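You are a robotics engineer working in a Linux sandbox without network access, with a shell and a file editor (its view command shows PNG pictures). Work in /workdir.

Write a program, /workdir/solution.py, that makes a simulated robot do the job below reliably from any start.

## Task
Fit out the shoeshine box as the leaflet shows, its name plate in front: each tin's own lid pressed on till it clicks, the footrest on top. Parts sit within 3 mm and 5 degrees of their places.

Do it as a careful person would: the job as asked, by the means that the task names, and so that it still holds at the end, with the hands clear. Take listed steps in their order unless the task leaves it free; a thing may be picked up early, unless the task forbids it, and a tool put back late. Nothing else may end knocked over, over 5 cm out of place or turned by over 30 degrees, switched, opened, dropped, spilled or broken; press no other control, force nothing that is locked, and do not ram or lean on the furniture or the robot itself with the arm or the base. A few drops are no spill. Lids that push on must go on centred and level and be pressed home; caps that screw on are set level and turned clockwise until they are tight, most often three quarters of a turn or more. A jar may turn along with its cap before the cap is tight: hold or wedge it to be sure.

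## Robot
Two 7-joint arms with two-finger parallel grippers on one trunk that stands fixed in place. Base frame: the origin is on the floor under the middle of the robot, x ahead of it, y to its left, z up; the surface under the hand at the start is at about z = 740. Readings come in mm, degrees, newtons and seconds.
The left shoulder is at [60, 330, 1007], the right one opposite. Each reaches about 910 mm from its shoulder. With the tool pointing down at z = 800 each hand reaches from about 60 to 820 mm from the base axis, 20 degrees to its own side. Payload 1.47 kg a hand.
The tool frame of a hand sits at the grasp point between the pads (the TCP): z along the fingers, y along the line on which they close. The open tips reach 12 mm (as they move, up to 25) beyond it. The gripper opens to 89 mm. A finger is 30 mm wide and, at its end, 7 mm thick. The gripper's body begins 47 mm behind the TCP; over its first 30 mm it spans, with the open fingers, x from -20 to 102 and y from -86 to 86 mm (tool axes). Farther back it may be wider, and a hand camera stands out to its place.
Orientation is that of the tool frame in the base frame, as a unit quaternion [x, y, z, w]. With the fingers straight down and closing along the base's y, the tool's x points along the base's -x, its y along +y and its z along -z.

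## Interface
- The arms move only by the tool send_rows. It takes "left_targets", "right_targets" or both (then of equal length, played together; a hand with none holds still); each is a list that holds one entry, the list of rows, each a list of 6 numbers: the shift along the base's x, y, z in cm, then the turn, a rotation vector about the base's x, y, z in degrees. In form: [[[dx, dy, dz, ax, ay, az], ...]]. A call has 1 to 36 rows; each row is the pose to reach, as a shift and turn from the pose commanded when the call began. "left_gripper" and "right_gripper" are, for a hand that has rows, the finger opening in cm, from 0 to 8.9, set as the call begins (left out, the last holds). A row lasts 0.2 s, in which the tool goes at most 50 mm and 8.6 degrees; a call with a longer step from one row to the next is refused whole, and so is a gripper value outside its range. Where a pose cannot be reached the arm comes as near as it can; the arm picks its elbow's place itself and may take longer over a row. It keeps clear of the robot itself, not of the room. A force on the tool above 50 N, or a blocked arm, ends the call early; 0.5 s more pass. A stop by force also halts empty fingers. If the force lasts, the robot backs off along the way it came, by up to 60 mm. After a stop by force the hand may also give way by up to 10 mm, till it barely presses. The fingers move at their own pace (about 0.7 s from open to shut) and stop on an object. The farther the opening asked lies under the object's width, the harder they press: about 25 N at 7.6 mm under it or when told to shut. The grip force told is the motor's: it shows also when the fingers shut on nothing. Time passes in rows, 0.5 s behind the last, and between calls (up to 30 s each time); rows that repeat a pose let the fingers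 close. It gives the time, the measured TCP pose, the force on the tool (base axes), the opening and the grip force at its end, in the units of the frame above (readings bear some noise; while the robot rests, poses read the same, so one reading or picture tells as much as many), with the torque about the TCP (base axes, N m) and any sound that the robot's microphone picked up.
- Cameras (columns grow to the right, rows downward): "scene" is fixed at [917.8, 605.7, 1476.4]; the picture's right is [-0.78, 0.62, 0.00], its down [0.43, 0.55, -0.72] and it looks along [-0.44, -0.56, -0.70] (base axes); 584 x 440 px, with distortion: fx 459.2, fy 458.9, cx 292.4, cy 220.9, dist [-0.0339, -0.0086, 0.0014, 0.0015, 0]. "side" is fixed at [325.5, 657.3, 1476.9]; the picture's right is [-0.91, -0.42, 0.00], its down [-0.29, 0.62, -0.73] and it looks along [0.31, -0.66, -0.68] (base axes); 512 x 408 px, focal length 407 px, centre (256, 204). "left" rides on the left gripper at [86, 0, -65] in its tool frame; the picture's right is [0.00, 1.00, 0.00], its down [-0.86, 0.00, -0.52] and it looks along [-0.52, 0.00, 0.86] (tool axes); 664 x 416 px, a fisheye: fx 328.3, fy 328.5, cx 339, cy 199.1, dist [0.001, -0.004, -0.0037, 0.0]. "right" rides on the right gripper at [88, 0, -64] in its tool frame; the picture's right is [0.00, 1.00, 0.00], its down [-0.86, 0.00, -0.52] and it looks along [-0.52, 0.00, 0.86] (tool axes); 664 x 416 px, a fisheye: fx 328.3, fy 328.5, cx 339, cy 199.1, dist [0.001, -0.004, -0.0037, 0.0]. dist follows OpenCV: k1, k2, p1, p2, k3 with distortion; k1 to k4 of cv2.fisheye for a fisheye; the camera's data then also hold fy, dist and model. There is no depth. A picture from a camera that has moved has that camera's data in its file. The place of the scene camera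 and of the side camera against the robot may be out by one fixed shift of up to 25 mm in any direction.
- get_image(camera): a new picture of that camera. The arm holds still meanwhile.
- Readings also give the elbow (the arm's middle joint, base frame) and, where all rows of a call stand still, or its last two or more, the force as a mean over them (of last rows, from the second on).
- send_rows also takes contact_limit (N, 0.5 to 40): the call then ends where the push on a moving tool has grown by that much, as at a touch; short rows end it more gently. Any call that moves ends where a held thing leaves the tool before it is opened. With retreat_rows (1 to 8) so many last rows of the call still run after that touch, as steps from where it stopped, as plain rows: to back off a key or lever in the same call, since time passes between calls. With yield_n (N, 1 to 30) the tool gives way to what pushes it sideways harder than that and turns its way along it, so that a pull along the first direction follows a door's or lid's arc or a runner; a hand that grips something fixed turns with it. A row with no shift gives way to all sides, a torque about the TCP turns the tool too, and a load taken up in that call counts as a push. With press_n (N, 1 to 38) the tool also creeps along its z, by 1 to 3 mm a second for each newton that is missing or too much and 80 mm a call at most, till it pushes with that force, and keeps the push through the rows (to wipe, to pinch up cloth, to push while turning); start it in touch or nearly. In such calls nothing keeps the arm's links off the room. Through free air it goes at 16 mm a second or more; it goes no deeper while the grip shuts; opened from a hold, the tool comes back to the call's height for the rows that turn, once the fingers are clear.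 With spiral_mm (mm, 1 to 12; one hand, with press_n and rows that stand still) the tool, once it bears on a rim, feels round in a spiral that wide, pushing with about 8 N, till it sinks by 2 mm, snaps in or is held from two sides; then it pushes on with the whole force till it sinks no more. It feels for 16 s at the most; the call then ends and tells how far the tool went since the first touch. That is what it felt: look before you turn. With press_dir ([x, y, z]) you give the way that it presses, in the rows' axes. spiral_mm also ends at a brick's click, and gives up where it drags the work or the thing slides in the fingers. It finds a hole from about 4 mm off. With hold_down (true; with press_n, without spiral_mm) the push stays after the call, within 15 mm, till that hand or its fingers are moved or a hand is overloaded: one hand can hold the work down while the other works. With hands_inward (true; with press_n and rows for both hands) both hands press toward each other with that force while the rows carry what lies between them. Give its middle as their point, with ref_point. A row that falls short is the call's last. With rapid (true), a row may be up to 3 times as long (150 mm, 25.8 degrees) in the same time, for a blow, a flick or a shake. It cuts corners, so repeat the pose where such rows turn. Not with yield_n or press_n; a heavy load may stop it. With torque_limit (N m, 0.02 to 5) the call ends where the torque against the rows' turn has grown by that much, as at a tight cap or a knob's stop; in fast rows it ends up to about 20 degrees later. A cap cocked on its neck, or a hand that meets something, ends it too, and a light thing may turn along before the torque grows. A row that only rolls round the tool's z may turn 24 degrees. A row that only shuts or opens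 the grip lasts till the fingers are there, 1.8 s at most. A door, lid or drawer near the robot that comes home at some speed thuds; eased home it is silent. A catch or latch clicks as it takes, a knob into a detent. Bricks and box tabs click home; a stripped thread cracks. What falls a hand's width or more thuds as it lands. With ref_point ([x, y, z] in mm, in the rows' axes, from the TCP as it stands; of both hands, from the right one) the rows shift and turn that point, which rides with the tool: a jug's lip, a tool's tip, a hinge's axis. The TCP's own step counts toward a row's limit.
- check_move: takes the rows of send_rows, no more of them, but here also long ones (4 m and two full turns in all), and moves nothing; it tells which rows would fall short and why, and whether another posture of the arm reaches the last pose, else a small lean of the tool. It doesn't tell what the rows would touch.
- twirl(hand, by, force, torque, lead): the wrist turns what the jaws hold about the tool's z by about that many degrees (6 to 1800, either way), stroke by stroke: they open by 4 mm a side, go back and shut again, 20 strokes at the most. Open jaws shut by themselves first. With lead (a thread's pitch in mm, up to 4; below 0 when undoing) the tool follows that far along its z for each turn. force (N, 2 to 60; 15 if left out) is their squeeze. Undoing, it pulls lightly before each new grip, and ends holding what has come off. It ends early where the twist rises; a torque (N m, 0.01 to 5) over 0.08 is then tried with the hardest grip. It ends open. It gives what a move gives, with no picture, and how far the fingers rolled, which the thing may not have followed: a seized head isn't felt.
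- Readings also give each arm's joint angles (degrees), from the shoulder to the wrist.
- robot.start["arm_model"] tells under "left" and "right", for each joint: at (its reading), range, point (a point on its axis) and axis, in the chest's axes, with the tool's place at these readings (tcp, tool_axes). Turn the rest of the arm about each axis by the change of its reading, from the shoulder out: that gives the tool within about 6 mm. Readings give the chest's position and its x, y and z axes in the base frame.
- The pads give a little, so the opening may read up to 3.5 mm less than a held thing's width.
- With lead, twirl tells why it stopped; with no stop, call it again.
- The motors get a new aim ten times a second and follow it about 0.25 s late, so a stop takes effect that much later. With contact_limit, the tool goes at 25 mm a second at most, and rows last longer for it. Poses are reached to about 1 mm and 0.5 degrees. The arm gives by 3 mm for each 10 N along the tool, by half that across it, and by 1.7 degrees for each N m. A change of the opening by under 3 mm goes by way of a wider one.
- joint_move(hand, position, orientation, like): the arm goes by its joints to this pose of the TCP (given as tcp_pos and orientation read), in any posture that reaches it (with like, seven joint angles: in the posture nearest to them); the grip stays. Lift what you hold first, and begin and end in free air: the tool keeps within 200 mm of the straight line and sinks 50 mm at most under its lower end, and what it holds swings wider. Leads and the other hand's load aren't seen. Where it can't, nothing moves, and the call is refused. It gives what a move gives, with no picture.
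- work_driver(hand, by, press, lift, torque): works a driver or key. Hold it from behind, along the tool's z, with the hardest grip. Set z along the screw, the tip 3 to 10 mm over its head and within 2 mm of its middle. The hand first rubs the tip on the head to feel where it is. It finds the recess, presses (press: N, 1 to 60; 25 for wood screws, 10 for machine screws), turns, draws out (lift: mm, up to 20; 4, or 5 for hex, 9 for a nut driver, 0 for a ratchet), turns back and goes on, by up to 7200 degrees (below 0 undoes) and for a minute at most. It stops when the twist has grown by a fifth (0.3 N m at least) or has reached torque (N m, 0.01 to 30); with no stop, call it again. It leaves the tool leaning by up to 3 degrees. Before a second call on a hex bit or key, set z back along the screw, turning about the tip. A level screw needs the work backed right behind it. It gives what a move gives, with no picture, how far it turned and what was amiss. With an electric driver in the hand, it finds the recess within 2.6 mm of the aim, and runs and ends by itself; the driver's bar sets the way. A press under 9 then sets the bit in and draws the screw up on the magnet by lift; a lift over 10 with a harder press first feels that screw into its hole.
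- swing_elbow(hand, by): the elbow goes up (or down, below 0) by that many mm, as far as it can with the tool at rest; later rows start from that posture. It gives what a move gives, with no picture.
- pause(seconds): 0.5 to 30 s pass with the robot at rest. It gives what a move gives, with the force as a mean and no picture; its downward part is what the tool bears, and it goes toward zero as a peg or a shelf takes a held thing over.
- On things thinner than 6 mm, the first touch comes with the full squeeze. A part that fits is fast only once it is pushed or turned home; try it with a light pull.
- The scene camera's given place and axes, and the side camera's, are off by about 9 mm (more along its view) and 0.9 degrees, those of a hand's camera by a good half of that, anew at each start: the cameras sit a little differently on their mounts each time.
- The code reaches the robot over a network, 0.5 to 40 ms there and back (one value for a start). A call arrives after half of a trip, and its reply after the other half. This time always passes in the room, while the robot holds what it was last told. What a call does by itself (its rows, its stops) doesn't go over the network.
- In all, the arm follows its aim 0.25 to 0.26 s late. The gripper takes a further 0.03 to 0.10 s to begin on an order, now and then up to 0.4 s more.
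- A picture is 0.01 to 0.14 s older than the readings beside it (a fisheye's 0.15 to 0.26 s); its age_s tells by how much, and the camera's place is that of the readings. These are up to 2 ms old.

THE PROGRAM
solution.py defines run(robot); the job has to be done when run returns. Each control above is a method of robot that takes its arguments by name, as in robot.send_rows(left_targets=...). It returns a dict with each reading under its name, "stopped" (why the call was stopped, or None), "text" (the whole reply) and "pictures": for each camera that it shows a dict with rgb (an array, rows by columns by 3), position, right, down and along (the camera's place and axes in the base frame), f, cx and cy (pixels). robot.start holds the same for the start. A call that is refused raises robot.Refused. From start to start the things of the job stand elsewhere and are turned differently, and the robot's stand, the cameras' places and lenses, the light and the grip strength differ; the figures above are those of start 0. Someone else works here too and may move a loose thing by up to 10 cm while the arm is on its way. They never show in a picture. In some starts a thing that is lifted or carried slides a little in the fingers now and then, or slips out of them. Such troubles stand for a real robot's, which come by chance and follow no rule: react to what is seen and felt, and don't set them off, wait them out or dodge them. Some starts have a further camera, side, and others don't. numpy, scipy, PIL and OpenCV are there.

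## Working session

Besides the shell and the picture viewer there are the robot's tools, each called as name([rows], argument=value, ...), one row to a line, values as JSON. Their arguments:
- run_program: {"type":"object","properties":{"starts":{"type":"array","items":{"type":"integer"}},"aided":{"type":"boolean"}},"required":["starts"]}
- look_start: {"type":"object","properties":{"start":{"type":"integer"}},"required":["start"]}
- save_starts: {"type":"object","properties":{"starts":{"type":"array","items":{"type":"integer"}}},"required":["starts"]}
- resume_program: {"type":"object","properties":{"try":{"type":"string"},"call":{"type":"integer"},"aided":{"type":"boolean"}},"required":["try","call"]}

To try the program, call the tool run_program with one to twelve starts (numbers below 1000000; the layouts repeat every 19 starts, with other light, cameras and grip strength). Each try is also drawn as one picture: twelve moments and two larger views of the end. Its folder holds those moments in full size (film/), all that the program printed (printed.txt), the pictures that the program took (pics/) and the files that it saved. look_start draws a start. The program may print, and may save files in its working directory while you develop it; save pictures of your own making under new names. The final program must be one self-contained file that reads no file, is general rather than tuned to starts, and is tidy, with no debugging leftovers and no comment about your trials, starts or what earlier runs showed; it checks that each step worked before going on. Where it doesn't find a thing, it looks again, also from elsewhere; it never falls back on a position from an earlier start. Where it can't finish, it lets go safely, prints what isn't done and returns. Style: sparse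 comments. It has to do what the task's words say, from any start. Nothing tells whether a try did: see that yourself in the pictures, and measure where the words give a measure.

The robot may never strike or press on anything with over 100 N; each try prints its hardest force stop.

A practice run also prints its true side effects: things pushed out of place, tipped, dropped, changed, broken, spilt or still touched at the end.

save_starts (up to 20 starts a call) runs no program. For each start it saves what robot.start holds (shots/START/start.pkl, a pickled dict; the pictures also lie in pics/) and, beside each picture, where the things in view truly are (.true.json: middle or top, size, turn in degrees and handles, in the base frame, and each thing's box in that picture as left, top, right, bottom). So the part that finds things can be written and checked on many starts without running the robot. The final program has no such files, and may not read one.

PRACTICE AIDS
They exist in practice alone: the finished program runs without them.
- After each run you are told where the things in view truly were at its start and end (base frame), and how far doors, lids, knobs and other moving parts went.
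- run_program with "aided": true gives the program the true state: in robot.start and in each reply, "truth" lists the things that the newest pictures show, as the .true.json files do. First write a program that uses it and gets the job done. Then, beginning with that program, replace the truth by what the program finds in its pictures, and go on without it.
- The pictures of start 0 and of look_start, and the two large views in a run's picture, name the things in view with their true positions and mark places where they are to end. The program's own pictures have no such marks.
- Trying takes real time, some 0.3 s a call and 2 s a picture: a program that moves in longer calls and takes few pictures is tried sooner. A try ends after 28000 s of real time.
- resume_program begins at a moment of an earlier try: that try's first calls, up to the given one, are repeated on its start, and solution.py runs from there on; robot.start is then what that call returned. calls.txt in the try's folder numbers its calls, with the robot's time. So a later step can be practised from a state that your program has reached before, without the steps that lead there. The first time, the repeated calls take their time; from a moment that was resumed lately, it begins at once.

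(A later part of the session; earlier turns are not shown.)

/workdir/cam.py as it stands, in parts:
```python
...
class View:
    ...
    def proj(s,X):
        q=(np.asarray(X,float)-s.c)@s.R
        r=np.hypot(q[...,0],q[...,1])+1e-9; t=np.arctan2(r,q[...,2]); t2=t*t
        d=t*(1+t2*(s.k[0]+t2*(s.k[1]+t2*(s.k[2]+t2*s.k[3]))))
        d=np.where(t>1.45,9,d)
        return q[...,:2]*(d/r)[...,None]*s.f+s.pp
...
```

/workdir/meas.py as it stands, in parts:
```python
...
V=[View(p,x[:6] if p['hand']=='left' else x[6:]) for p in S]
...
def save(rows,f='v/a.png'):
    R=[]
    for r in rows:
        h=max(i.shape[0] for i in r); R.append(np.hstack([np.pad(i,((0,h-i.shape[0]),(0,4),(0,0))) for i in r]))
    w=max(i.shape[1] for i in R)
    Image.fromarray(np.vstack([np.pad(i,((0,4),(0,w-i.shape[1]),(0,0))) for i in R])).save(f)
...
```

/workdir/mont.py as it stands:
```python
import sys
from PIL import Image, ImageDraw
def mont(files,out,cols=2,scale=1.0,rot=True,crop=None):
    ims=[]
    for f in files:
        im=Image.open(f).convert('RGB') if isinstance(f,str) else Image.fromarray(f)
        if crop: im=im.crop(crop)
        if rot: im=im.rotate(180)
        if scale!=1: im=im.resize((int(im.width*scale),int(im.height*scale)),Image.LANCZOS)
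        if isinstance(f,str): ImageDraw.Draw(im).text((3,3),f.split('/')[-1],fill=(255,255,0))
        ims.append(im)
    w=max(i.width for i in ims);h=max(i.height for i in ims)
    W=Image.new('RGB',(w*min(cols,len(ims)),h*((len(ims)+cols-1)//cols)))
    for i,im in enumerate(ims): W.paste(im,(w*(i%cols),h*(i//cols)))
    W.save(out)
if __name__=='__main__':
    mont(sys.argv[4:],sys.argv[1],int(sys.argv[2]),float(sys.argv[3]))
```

run_program(starts=[38,39,40,41,42,43], aided=true)

```text
start 38: the program ran to its end; ended at 280 s after 181 calls; force stops 0; side effects: none; picture: runs/011_start38/film.png
truly, at the start (base frame, mm): long divider middle [751.0, -67.0, 769.0], turned -90.0 degrees; short divider middle [731.0, 268.0, 769.0], turned -90.0 degrees; footrest post middle [600.0, 250.0, 755.0], turned -149.0 degrees; short divider middle [731.0, -402.0, 769.0], turned -90.0 degrees; footrest post middle [469.0, -549.0, 746.0], turned -85.0 degrees; footrest middle [471.0, -67.0, 757.0], turned -90.0 degrees; small black polish tin middle [518.0, 359.0, 759.0], turned 172.0 degrees; small tan polish tin middle [501.0, 236.0, 759.0], turned -90.0 degrees; small oxblood polish tin middle [501.0, 154.0, 759.0], turned -90.0 degrees; wax dauber middle [563.0, 194.0, 783.0], turned -38.0 degrees; shoe white bottle middle [828.0, 276.0, 795.0], turned 84.0 degrees; small buffing brush middle [642.0, -380.0, 770.0], turned -17.0 degrees; small black polish lid middle [520.0, -375.0, 754.0], turned -50.0 degrees; small tan polish lid middle [501.0, -288.0, 754.0], turned -90.0 degrees; small oxblood polish lid middle [501.0, -452.0, 754.0], turned -90.0 degrees; shoeshine box middle [616.0, -67.0, 774.0], turned -90.0 degrees
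truly, at the end (base frame, mm): long divider middle [751.0, -67.0, 769.0], turned -90.0 degrees; short divider middle [731.0, 268.0, 769.0], turned -90.0 degrees; footrest post middle [600.0, 251.0, 755.0], turned -149.0 degrees; short divider middle [732.0, -401.0, 769.0], turned -90.0 degrees; footrest post middle [469.0, -549.0, 746.0], turned -85.0 degrees; footrest middle [471.0, -67.0, 757.0], turned -90.0 degrees; small black polish tin middle [518.0, 359.0, 759.0], turned 172.0 degrees; small tan polish tin middle [501.0, 236.0, 759.0], turned -90.0 degrees; small oxblood polish tin middle [502.0, 156.0, 759.0], turned -90.0 degrees; wax dauber middle [564.0, 194.0, 783.0], turned -38.0 degrees; shoe white bottle middle [828.0, 276.0, 795.0], turned 84.0 degrees; small buffing brush middle [643.0, -381.0, 770.0], turned -17.0 degrees; small black polish lid middle [521.0, -375.0, 754.0], turned -51.0 degrees; small tan polish lid middle [501.0, -288.0, 754.0], turned -90.0 degrees; small oxblood polish lid middle [501.0, -454.0, 754.0], turned -91.0 degrees; shoeshine box middle [616.0, -67.0, 774.0], turned -90.0 degrees
ok short divider; ok short divider; ok black tin; ok tan tin; ok oxblood tin; ok black lid; ok tan lid; ok oxblood lid; ok buffing brush; ok wax dauber; ok footrest post;    ! right go [ 468. -549.  772.] 52.2 ["stopped in row 4 (right hand): the force on the tool changed by as much as was asked; the commanded pose now lies on the row's line, as far along as t"]
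ok footrest;

start 39: the program ran to its end; ended at 273 s after 171 calls; force stops 0; side effects: none; picture: runs/011_start39/film.png
truly, at the start (base frame, mm): long divider middle [751.0, -167.0, 769.0], turned -90.0 degrees; short divider middle [731.0, 168.0, 769.0], turned -90.0 degrees; footrest post middle [674.0, 159.0, 755.0], turned 170.0 degrees; short divider middle [731.0, -502.0, 769.0], turned -90.0 degrees; footrest post middle [679.0, -341.0, 793.0], turned 0.0 degrees; footrest middle [471.0, -167.0, 757.0], turned -90.0 degrees; small black polish tin middle [501.0, 218.0, 759.0], turned -90.0 degrees; small tan polish tin middle [501.0, 136.0, 759.0], turned -90.0 degrees; small oxblood polish tin middle [501.0, 54.0, 759.0], turned -90.0 degrees; wax dauber middle [616.0, 368.0, 757.0], turned -1.0 degrees; shoe white bottle middle [306.0, -33.0, 786.0], turned 143.0 degrees; small buffing brush middle [673.0, -521.0, 770.0], turned 78.0 degrees; small black polish lid middle [501.0, -470.0, 754.0], turned -90.0 degrees; small tan polish lid middle [501.0, -388.0, 754.0], turned -90.0 degrees; small oxblood polish lid middle [501.0, -552.0, 754.0], turned -90.0 degrees; shoeshine box middle [616.0, -167.0, 774.0], turned -90.0 degrees
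truly, at the end (base frame, mm): long divider middle [751.0, -167.0, 769.0], turned -90.0 degrees; short divider middle [731.0, 169.0, 769.0], turned -90.0 degrees; footrest post middle [676.0, 161.0, 755.0], turned 170.0 degrees; short divider middle [732.0, -501.0, 769.0], turned -90.0 degrees; footrest post middle [679.0, -341.0, 793.0], turned 0.0 degrees; footrest middle [473.0, -165.0, 757.0], turned -90.0 degrees; small black polish tin middle [506.0, 217.0, 759.0], turned -92.0 degrees; small tan polish tin middle [506.0, 134.0, 759.0], turned -91.0 degrees; small oxblood polish tin middle [505.0, 52.0, 759.0], turned -92.0 degrees; wax dauber middle [616.0, 368.0, 757.0], turned -1.0 degrees; shoe white bottle middle [307.0, -33.0, 786.0], turned 143.0 degrees; small buffing brush middle [674.0, -520.0, 770.0], turned 78.0 degrees; small black polish lid middle [497.0, -471.0, 754.0], turned -89.0 degrees; small tan polish lid middle [502.0, -388.0, 754.0], turned -102.0 degrees; small oxblood polish lid middle [502.0, -552.0, 754.0], turned -90.0 degrees; shoeshine box middle [616.0, -167.0, 774.0], turned -90.0 degrees
ok short divider; ok short divider; SLIP small black polish tin [[-3, 0, 0, -1, 0], [-3, 0, 0, -1, 0], [-2, 0, -1, -1, 0]] 47.6 47.6 t 77.1 pic 11 {'name': 'small black polish tin', 'centre': [505.0, 218.0, 787.0], 'size': [48.0, 48.0, 20.0], 'yaw': -91.0, 'tilt': 0, 'foot_top_z': [776.0, 797.0]}
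SLIP small tan polish tin [[-3, 0, -1, -1, 0], [-4, 0, 0, -1, 0], [-3, 1, -1, -1, 0]] 48.1 48.1 t 99.2 pic 15 {'name': 'small tan polish tin', 'centre': [504.0, 134.0, 784.0], 'size': [48.0, 48.0, 20.0], 'yaw': -91.0, 'tilt': 0, 'foot_top_z': [773.0, 794.0]}
SLIP small oxblood polish tin [[-3, 0, 0, -2, 0], [-3, 0, 0, -2, 0], [-3, 0, 0, -2, 0]] 47.5 47.5 t 119.8 pic 19 {'name': 'small oxblood polish tin', 'centre': [503.0, 53.0, 783.0], 'size': [48.0, 48.0, 20.0], 'yaw': -92.0, 'tilt': 0, 'foot_top_z': [773.0, 793.0]}
ok black lid; SLIP small tan polish lid [[1, 0, 2, 0, 1], [2, 0, 2, -12, 0], [2, 0, 2, -12, 0]] 52.4 51.2 t 164.2 pic 27 {'name': 'small tan polish lid', 'centre': [500.0, -391.0, 776.0], 'size': [52.0, 51.0, 10.0], 'yaw': -102.0, 'tilt': 0, 'foot_top_z': [771.0, 782.0]}
ok oxblood lid; ok buffing brush; SLIP shoe white bottle [[4, 0, -1, 0, 1], [4, 1, -2, 0, 1], [4, 1, -2, 0, 1]] 26.3 26.3 t 232.0 pic 39 {'name': 'shoe white bottle', 'centre': [305.0, -33.0, 812.0], 'size': [34.0, 34.0, 92.0], 'yaw': 143.0, 'tilt': 1, 'foot_top_z': [765.0, 858.0]}
   ! left go [631.  98. 901.] 0.0 ['stopped in row 8 (left hand): the held thing left the tool; the commanded pose is now the measured one']
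SLIP footrest post [[1, 0, 0, 0, 0], [70, 33, 126, 0, 0]] 40.1 0.0 t 249.8 pic 42 {'name': 'footrest post', 'centre': [676.0, 161.0, 755.0], 'size': [40.0, 12.0, 154.0], 'yaw': 170.0, 'tilt': 90, 'foot_top_z': [749.0, 761.0]}
SLIP footrest [[4, 0, 0, 0, 0], [3, 0, 0, 0, 0], [3, 0, 0, 0, 0]] 42.0 42.0 t 269.2 pic 46 {'name': 'footrest', 'centre': [474.0, -165.0, 780.0], 'size': [334.0, 42.0, 16.0], 'yaw': -90.0, 'tilt': 0, 'foot_top_z': [771.0, 788.0]}

start 40: the program ran to its end; ended at 280 s after 172 calls; force stops 0; side effects: none; picture: runs/011_start40/film.png
truly, at the start (base frame, mm): long divider middle [751.0, -167.0, 769.0], turned -90.0 degrees; short divider middle [731.0, 168.0, 769.0], turned -90.0 degrees; footrest post middle [367.0, -114.0, 746.0], turned -171.0 degrees; short divider middle [731.0, -502.0, 769.0], turned -90.0 degrees; footrest post middle [563.0, -367.0, 755.0], turned -142.0 degrees; footrest middle [471.0, -167.0, 757.0], turned -90.0 degrees; small black polish tin middle [507.0, 204.0, 759.0], turned -91.0 degrees; small tan polish tin middle [501.0, 136.0, 759.0], turned -90.0 degrees; small oxblood polish tin middle [483.0, 51.0, 759.0], turned 10.0 degrees; wax dauber middle [585.0, 99.0, 783.0], turned 169.0 degrees; shoe white bottle middle [491.0, 321.0, 786.0], turned 59.0 degrees; small buffing brush middle [561.0, -480.0, 770.0], turned 91.0 degrees; small black polish lid middle [501.0, -470.0, 754.0], turned -90.0 degrees; small tan polish lid middle [501.0, -388.0, 754.0], turned -90.0 degrees; small oxblood polish lid middle [509.0, -633.0, 751.0], turned 151.0 degrees; shoeshine box middle [616.0, -167.0, 774.0], turned -90.0 degrees
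truly, at the end (base frame, mm): long divider middle [751.0, -167.0, 769.0], turned -90.0 degrees; short divider middle [731.0, 168.0, 769.0], turned -90.0 degrees; footrest post middle [367.0, -114.0, 746.0], turned -171.0 degrees; short divider middle [731.0, -501.0, 769.0], turned -90.0 degrees; footrest post middle [563.0, -367.0, 755.0], turned -142.0 degrees; footrest middle [471.0, -167.0, 757.0], turned -90.0 degrees; small black polish tin middle [507.0, 205.0, 759.0], turned -91.0 degrees; small tan polish tin middle [592.0, 152.0, 759.0], turned -99.0 degrees; small oxblood polish tin middle [483.0, 52.0, 759.0], turned 10.0 degrees; wax dauber middle [585.0, 98.0, 783.0], turned 169.0 degrees; shoe white bottle middle [490.0, 322.0, 786.0], turned 59.0 degrees; small buffing brush middle [560.0, -480.0, 770.0], turned 91.0 degrees; small black polish lid middle [500.0, -471.0, 754.0], turned -90.0 degrees; small tan polish lid middle [502.0, -386.0, 754.0], turned -89.0 degrees; small oxblood polish lid middle [509.0, -633.0, 751.0], turned 151.0 degrees; shoeshine box middle [616.0, -167.0, 774.0], turned -90.0 degrees
ok short divider; ok short divider; ok black tin; missed small tan polish tin 0.0
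   TRUTH small tan polish tin [592.0, 152.0, 759.0] -99.0 0 [749.0, 769.0]
SLIP small oxblood polish tin [[3, 0, 0, 0, 0], [3, 0, 1, 0, 0], [2, 0, 1, 0, 0]] 47.4 47.4 t 116.6 pic 17 {'name': 'small oxblood polish tin', 'centre': [482.0, 52.0, 784.0], 'size': [48.0, 48.0, 20.0], 'yaw': 10.0, 'tilt': 0, 'foot_top_z': [774.0, 794.0]}
SLIP small black polish lid [[3, 0, -1, 0, 0], [2, 0, -2, 0, 0], [3, 0, -1, 0, 0]] 52.6 52.6 t 140.4 pic 21 {'name': 'small black polish lid', 'centre': [499.0, -470.0, 780.0], 'size': [52.0, 51.0, 10.0], 'yaw': -90.0, 'tilt': 0, 'foot_top_z': [775.0, 786.0]}
SLIP small tan polish lid [[3, 0, -1, 0, 1], [3, 0, -1, 0, 1], [3, 0, -1, 0, 1]] 52.0 52.0 t 159.3 pic 25 {'name': 'small tan polish lid', 'centre': [500.0, -386.0, 779.0], 'size': [52.0, 51.0, 10.0], 'yaw': -90.0, 'tilt': 1, 'foot_top_z': [773.0, 785.0]}
ok buffing brush; ok shoe white bottle; ok wax dauber; ok footrest post; ok footrest;

start 41: the program ran to its end; ended at 227 s after 148 calls; force stops 0; side effects: none; picture: runs/011_start41/film.png
truly, at the start (base frame, mm): long divider middle [751.0, -67.0, 769.0], turned -90.0 degrees; short divider middle [731.0, 268.0, 769.0], turned -90.0 degrees; footrest post middle [415.0, 216.0, 752.0], turned 157.0 degrees; short divider middle [731.0, -402.0, 769.0], turned -90.0 degrees; footrest post middle [386.0, -372.0, 751.0], turned 71.0 degrees; footrest middle [471.0, -67.0, 757.0], turned -90.0 degrees; small black polish tin middle [503.0, 367.0, 759.0], turned -152.0 degrees; small tan polish tin middle [490.0, 244.0, 759.0], turned -30.0 degrees; small oxblood polish tin middle [501.0, 154.0, 759.0], turned -90.0 degrees; wax dauber middle [778.0, 259.0, 783.0], turned 64.0 degrees; shoe white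 bottle middle [285.0, 185.0, 786.0], turned -98.0 degrees; small buffing brush middle [644.0, -439.0, 770.0], turned 158.0 degrees; small black polish lid middle [501.0, -370.0, 754.0], turned -90.0 degrees; small tan polish lid middle [501.0, -288.0, 754.0], turned -90.0 degrees; small oxblood polish lid middle [501.0, -452.0, 754.0], turned -90.0 degrees; shoeshine box middle [616.0, -67.0, 774.0], turned -90.0 degrees
truly, at the end (base frame, mm): long divider middle [751.0, -67.0, 769.0], turned -90.0 degrees; short divider middle [731.0, 268.0, 769.0], turned -90.0 degrees; footrest post middle [415.0, 216.0, 752.0], turned 157.0 degrees; short divider middle [731.0, -403.0, 769.0], turned -90.0 degrees; footrest post middle [385.0, -372.0, 751.0], turned 71.0 degrees; footrest middle [470.0, -66.0, 757.0], turned -90.0 degrees; small black polish tin middle [503.0, 367.0, 759.0], turned -153.0 degrees; small tan polish tin middle [490.0, 244.0, 759.0], turned -30.0 degrees; small oxblood polish tin middle [501.0, 154.0, 759.0], turned -90.0 degrees; wax dauber middle [778.0, 259.0, 783.0], turned 64.0 degrees; shoe white bottle middle [285.0, 185.0, 786.0], turned -98.0 degrees; small buffing brush middle [644.0, -439.0, 770.0], turned 158.0 degrees; small black polish lid middle [500.0, -370.0, 754.0], turned -89.0 degrees; small tan polish lid middle [501.0, -288.0, 754.0], turned -90.0 degrees; small oxblood polish lid middle [501.0, -452.0, 754.0], turned -90.0 degrees; shoeshine box middle [616.0, -67.0, 774.0], turned -90.0 degrees
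ok short divider; ok black tin; ok tan tin; ok oxblood tin; ok black lid; ok tan lid; ok oxblood lid; ok buffing brush; ok shoe white bottle; ok footrest;

start 42: the program ran to its end; ended at 277 s after 173 calls; force stops 0; side effects: none; picture: runs/011_start42/film.png
truly, at the start (base frame, mm): long divider middle [751.0, -67.0, 769.0], turned -90.0 degrees; short divider middle [731.0, 268.0, 769.0], turned -90.0 degrees; footrest post middle [310.0, 179.0, 746.0], turned -24.0 degrees; short divider middle [731.0, -402.0, 769.0], turned -90.0 degrees; footrest post middle [401.0, -391.0, 751.0], turned -126.0 degrees; footrest middle [471.0, -67.0, 757.0], turned -90.0 degrees; small black polish tin middle [501.0, 318.0, 759.0], turned -90.0 degrees; small tan polish tin middle [501.0, 236.0, 759.0], turned -90.0 degrees; small oxblood polish tin middle [501.0, 154.0, 759.0], turned -90.0 degrees; wax dauber middle [669.0, 345.0, 783.0], turned 133.0 degrees; shoe white bottle middle [838.0, 172.0, 795.0], turned 89.0 degrees; small buffing brush middle [645.0, -412.0, 770.0], turned 83.0 degrees; small black polish lid middle [489.0, -389.0, 754.0], turned 162.0 degrees; small tan polish lid middle [501.0, -288.0, 754.0], turned -90.0 degrees; small oxblood polish lid middle [501.0, -488.0, 754.0], turned 52.0 degrees; shoeshine box middle [616.0, -67.0, 774.0], turned -90.0 degrees
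truly, at the end (base frame, mm): long divider middle [751.0, -67.0, 769.0], turned -90.0 degrees; short divider middle [732.0, 268.0, 769.0], turned -90.0 degrees; footrest post middle [310.0, 179.0, 746.0], turned -24.0 degrees; short divider middle [731.0, -401.0, 769.0], turned -90.0 degrees; footrest post middle [401.0, -391.0, 751.0], turned -126.0 degrees; footrest middle [470.0, -67.0, 757.0], turned -90.0 degrees; small black polish tin middle [500.0, 318.0, 759.0], turned -90.0 degrees; small tan polish tin middle [501.0, 237.0, 759.0], turned -90.0 degrees; small oxblood polish tin middle [501.0, 155.0, 759.0], turned -91.0 degrees; wax dauber middle [668.0, 345.0, 783.0], turned 133.0 degrees; shoe white bottle middle [838.0, 172.0, 795.0], turned 89.0 degrees; small buffing brush middle [612.0, -346.0, 770.0], turned 83.0 degrees; small black polish lid middle [489.0, -389.0, 754.0], turned 162.0 degrees; small tan polish lid middle [501.0, -288.0, 754.0], turned -90.0 degrees; small oxblood polish lid middle [501.0, -488.0, 754.0], turned 44.0 degrees; shoeshine box middle [616.0, -67.0, 774.0], turned -90.0 degrees
SLIP short divider [[0, 0, 0, 0, 0], [-1, 0, 0, 0, 0], [0, 0, 6, 0, 0]] 6.1 6.1 t 25.6 pic 3 {'name': 'short divider', 'centre': [732.0, 268.0, 788.0], 'size': [165.0, 6.0, 40.0], 'yaw': -90.0, 'tilt': 0, 'foot_top_z': [768.0, 808.0]}
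SLIP short divider [[0, 0, 1, 0, 0], [0, 0, 3, 0, 0], [0, 0, 3, 0, 0]] 6.2 6.2 t 51.6 pic 7 {'name': 'short divider', 'centre': [731.0, -401.0, 791.0], 'size': [165.0, 6.0, 40.0], 'yaw': -90.0, 'tilt': 0, 'foot_top_z': [771.0, 811.0]}
ok black tin; ok tan tin; ok oxblood tin; ok black lid; ok tan lid; SLIP small oxblood polish lid [[0, 0, -1, 0, 1], [1, 0, -1, -7, 1], [1, 0, -1, -7, 1]] 52.5 51.5 t 186.2 pic 31 {'name': 'small oxblood polish lid', 'centre': [502.0, -489.0, 779.0], 'size': [52.0, 51.0, 10.0], 'yaw': 45.0, 'tilt': 1, 'foot_top_z': [773.0, 785.0]}
   ! right go [ 646. -412.  862.] 0.0 ['heard: thud', 'stopped in row 13 (right hand): the held thing left the tool; the commanded pose is now the measured one']
SLIP small buffing brush [[0, 0, -1, 0, 0], [0, 1, -1, 0, 0], [61, -42, 62, 0, 0]] 33.9 0.0 t 209.1 pic 35 {'name': 'small buffing brush', 'centre': [612.0, -346.0, 770.0], 'size': [66.0, 34.0, 42.0], 'yaw': 83.0, 'tilt': 0, 'foot_top_z': [749.0, 791.0]}
ok wax dauber; ok footrest post; ok footrest;

start 43: the program ran to its end; ended at 283 s after 183 calls; force stops 0; side effects: none; picture: runs/011_start43/film.png
truly, at the start (base frame, mm): long divider middle [751.0, -17.0, 769.0], turned -90.0 degrees; short divider middle [731.0, 318.0, 769.0], turned -90.0 degrees; footrest post middle [487.0, 427.0, 755.0], turned 135.0 degrees; short divider middle [731.0, -352.0, 769.0], turned -90.0 degrees; footrest post middle [689.0, -239.0, 755.0], turned 171.0 degrees; footrest middle [471.0, -17.0, 757.0], turned -90.0 degrees; small black polish tin middle [501.0, 368.0, 759.0], turned -90.0 degrees; small tan polish tin middle [485.0, 293.0, 759.0], turned 66.0 degrees; small oxblood polish tin middle [501.0, 204.0, 759.0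], turned -90.0 degrees; wax dauber middle [668.0, 314.0, 783.0], turned 81.0 degrees; shoe white bottle middle [588.0, 346.0, 795.0], turned -4.0 degrees; small buffing brush middle [598.0, -303.0, 770.0], turned 10.0 degrees; small black polish lid middle [501.0, -320.0, 754.0], turned -90.0 degrees; small tan polish lid middle [501.0, -238.0, 754.0], turned -90.0 degrees; small oxblood polish lid middle [494.0, -438.0, 754.0], turned -15.0 degrees; shoeshine box middle [616.0, -17.0, 774.0], turned -90.0 degrees
truly, at the end (base frame, mm): long divider middle [751.0, -17.0, 769.0], turned -90.0 degrees; short divider middle [731.0, 318.0, 769.0], turned -90.0 degrees; footrest post middle [487.0, 427.0, 755.0], turned 135.0 degrees; short divider middle [730.0, -351.0, 769.0], turned -90.0 degrees; footrest post middle [689.0, -239.0, 755.0], turned 171.0 degrees; footrest middle [471.0, -17.0, 757.0], turned -90.0 degrees; small black polish tin middle [501.0, 368.0, 759.0], turned -90.0 degrees; small tan polish tin middle [485.0, 293.0, 759.0], turned 66.0 degrees; small oxblood polish tin middle [501.0, 204.0, 759.0], turned -90.0 degrees; wax dauber middle [668.0, 314.0, 783.0], turned 81.0 degrees; shoe white bottle middle [588.0, 346.0, 795.0], turned -4.0 degrees; small buffing brush middle [598.0, -303.0, 770.0], turned 10.0 degrees; small black polish lid middle [502.0, -319.0, 754.0], turned -91.0 degrees; small tan polish lid middle [501.0, -237.0, 754.0], turned -90.0 degrees; small oxblood polish lid middle [494.0, -439.0, 754.0], turned -16.0 degrees; shoeshine box middle [616.0, -17.0, 774.0], turned -90.0 degrees
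ok short divider; ok short divider; ok black tin; ok tan tin; ok oxblood tin; ok black lid; ok tan lid; ok oxblood lid; ok buffing brush; ok shoe white bottle; ok wax dauber;    ! right go [ 689. -240.  784.] 51.6 ["stopped in row 4 (right hand): the force on the tool changed by as much as was asked; the commanded pose now lies on the row's line, as far along as t"]
ok footrest;
```

```bash
cd /workdir && python3 - <<'E'
import pickle,numpy as np
from mont import mont
ims=[]
for r in ['011_start38','011_start43']:
    S=pickle.load(open(f'runs/{r}/shots.pkl','rb'))
    for i,p in enumerate(S):
        if p['tag']=='look' and i>len(S)-12:
            print(r,i,p['hand'],p['tcp'][0],[(t['centre'],t['yaw']) for t in p['truth'] if 'post' in t['name']])
    ims.append([p for p in S if p['tag']=='look'][-2]['rgb'])
S=pickle.load(open(f'runs/011_start42/shots.pkl','rb'))
ims+=[S[2]['rgb'],S[3]['rgb'],S[10]['rgb'],S[30]['rgb']]
mont(ims,'v/a.png',2,1.0,rot=False)
E
tail -22 runs/011_start38/calls.txt | tr '\n' ';'
```

```text
011_start38 40 left [598.3 249.4 899.9] [([600.0, 250.0, 755.0], -149.0), ([469.0, -549.0, 746.0], -85.0)]
011_start38 44 right [ 470.7 -547.4  897.9] [([600.0, 251.0, 755.0], -149.0), ([469.0, -549.0, 746.0], -85.0)]
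011_start38 45 left [471.6 -66.8 901. ] [([600.0, 251.0, 755.0], -149.0), ([469.0, -549.0, 746.0], -85.0)]
011_start43 40 left [668.3 313.4 900.2] [([487.0, 427.0, 755.0], 135.0), ([689.0, -239.0, 755.0], 171.0)]
011_start43 44 left [486.3 424.6 900.8] [([487.0, 427.0, 755.0], 135.0), ([689.0, -239.0, 755.0], 171.0)]
011_start43 45 right [ 687.8 -239.2  899.6] [([487.0, 427.0, 755.0], 135.0), ([689.0, -239.0, 755.0], 171.0)]
011_start43 46 left [471.3 -17.7 899.3] [([487.0, 427.0, 755.0], 135.0), ([689.0, -239.0, 755.0], 171.0)]
160 247.0 s send_rows;161 249.5 s send_rows;162 252.0 s send_rows;163 252.0 s get_image;164 254.1 s send_rows;165 255.8 s send_rows;166 256.9 s send_rows;167 258.8 s send_rows;168 263.1 s send_rows;169 263.1 s get_image;170 267.1 s send_rows;171 268.6 s send_rows;172 270.2 s send_rows;173 271.4 s send_rows;174 271.4 s get_image;175 273.9 s send_rows;176 273.9 s get_image;177 276.4 s send_rows;178 276.4 s get_image;179 278.0 s send_rows;180 278.9 s send_rows;181 280.2 s send_rows;
```

View /workdir/v/a.png

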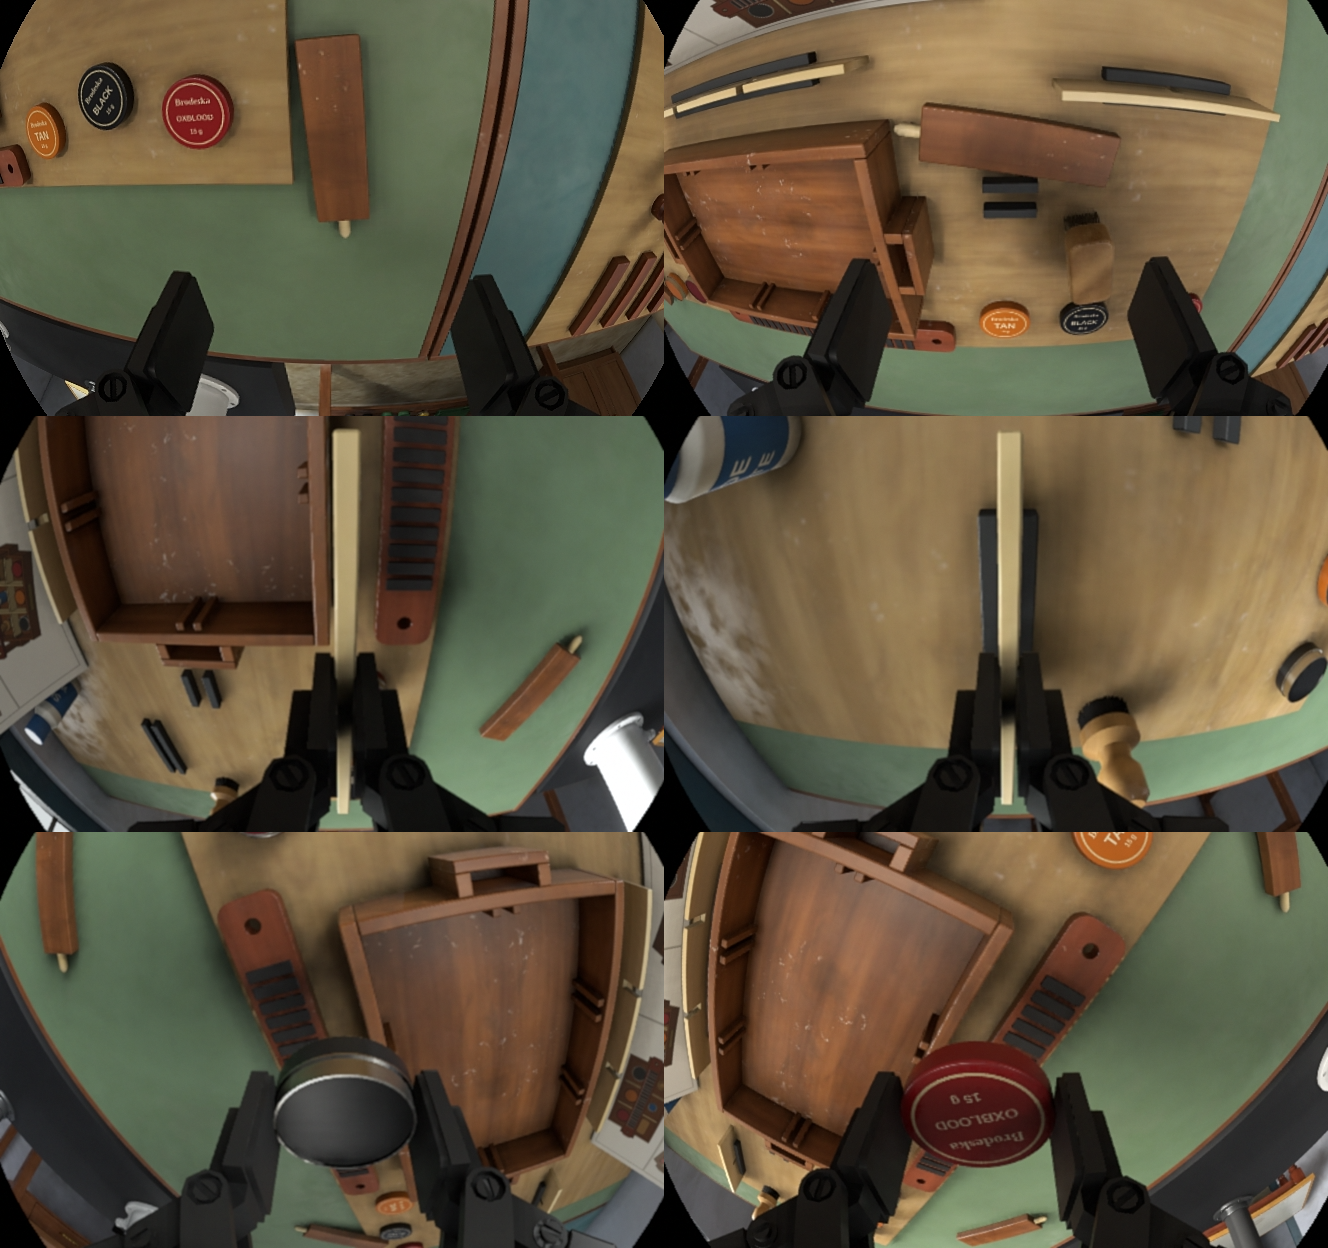

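```bash
cd /workdir
python3 - <<'E'
from meas import *
import cv2
# ortho composite at z
def comp(z,xr,yr,res,idx):
    nu=int((yr[1]-yr[0])/res); nv=int((xr[1]-xr[0])/res)
    P=np.array([xr[1],yr[1],z])+np.arange(nu)[None,:,None]*np.array([0,-res,0])+np.arange(nv)[:,None,None]*np.array([-res,0,0])
    A=[];W=[]
    for i in idx:
        v=V[i]; m=v.proj(P).astype(np.float32)
        im=cv2.remap(v.rgb,m[...,0],m[...,1],cv2.INTER_LINEAR).astype(np.float32)
        ok=(m[...,0]>30)&(m[...,0]<630)&(m[...,1]>2)&(m[...,1]<410)&~((m[...,1]>255)&((abs(m[...,0]-160)<110)|(abs(m[...,0]-500)<110)))
        d=np.linalg.norm(P-v.c,axis=2); w=ok*((v.c[2]-z)/d)**12/d**2
        A.append(im); W.append(w)
    W=np.array(W); k=W.argmax(0); A=np.array(A)
    return np.take_along_axis(A,k[None,...,None],0)[0].astype(np.uint8)
idx=[i for i,p in enumerate(S) if p['tag'] in('survey','part')]
res=1.0; xr=(616-420,616+380); yr=(-67-700,-67+680)
im=comp(745,xr,yr,res,idx); im=(255*(im/255.)**.8).astype(np.uint8).copy()
for y in range(-700,700,100):
    u=int((yr[1]-(-67+y))/res); cv2.line(im,(u,0),(u,12),(0,255,255)); cv2.line(im,(u,790),(u,800),(0,255,255)); cv2.putText(im,str(y),(u+2,22),0,.45,(255,255,0))
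for x in range(-400,400,100):
    v=int((xr[1]-(616+x))/res); cv2.line(im,(0,v),(12,v),(0,255,255)); cv2.putText(im,str(x),(14,v+4),0,.45,(255,255,0))
Image.fromarray(im).save('v/a.png'); print(im.shape,[ (i,p['tag']) for i,p in enumerate(S) if p['tag'] not in('survey','part')])
E
```

```text
(800, 1380, 3) [(22, 'finger'), (23, 'finger'), (24, 'finger'), (25, 'finger'), (26, 'finger'), (46, 'finger'), (47, 'finger'), (48, 'finger'), (49, 'finger'), (50, 'finger'), (51, 'leaflet'), (52, 'leaflet'), (53, 'leaflet'), (54, 'leaflet'), (55, 'leaflet')]
```

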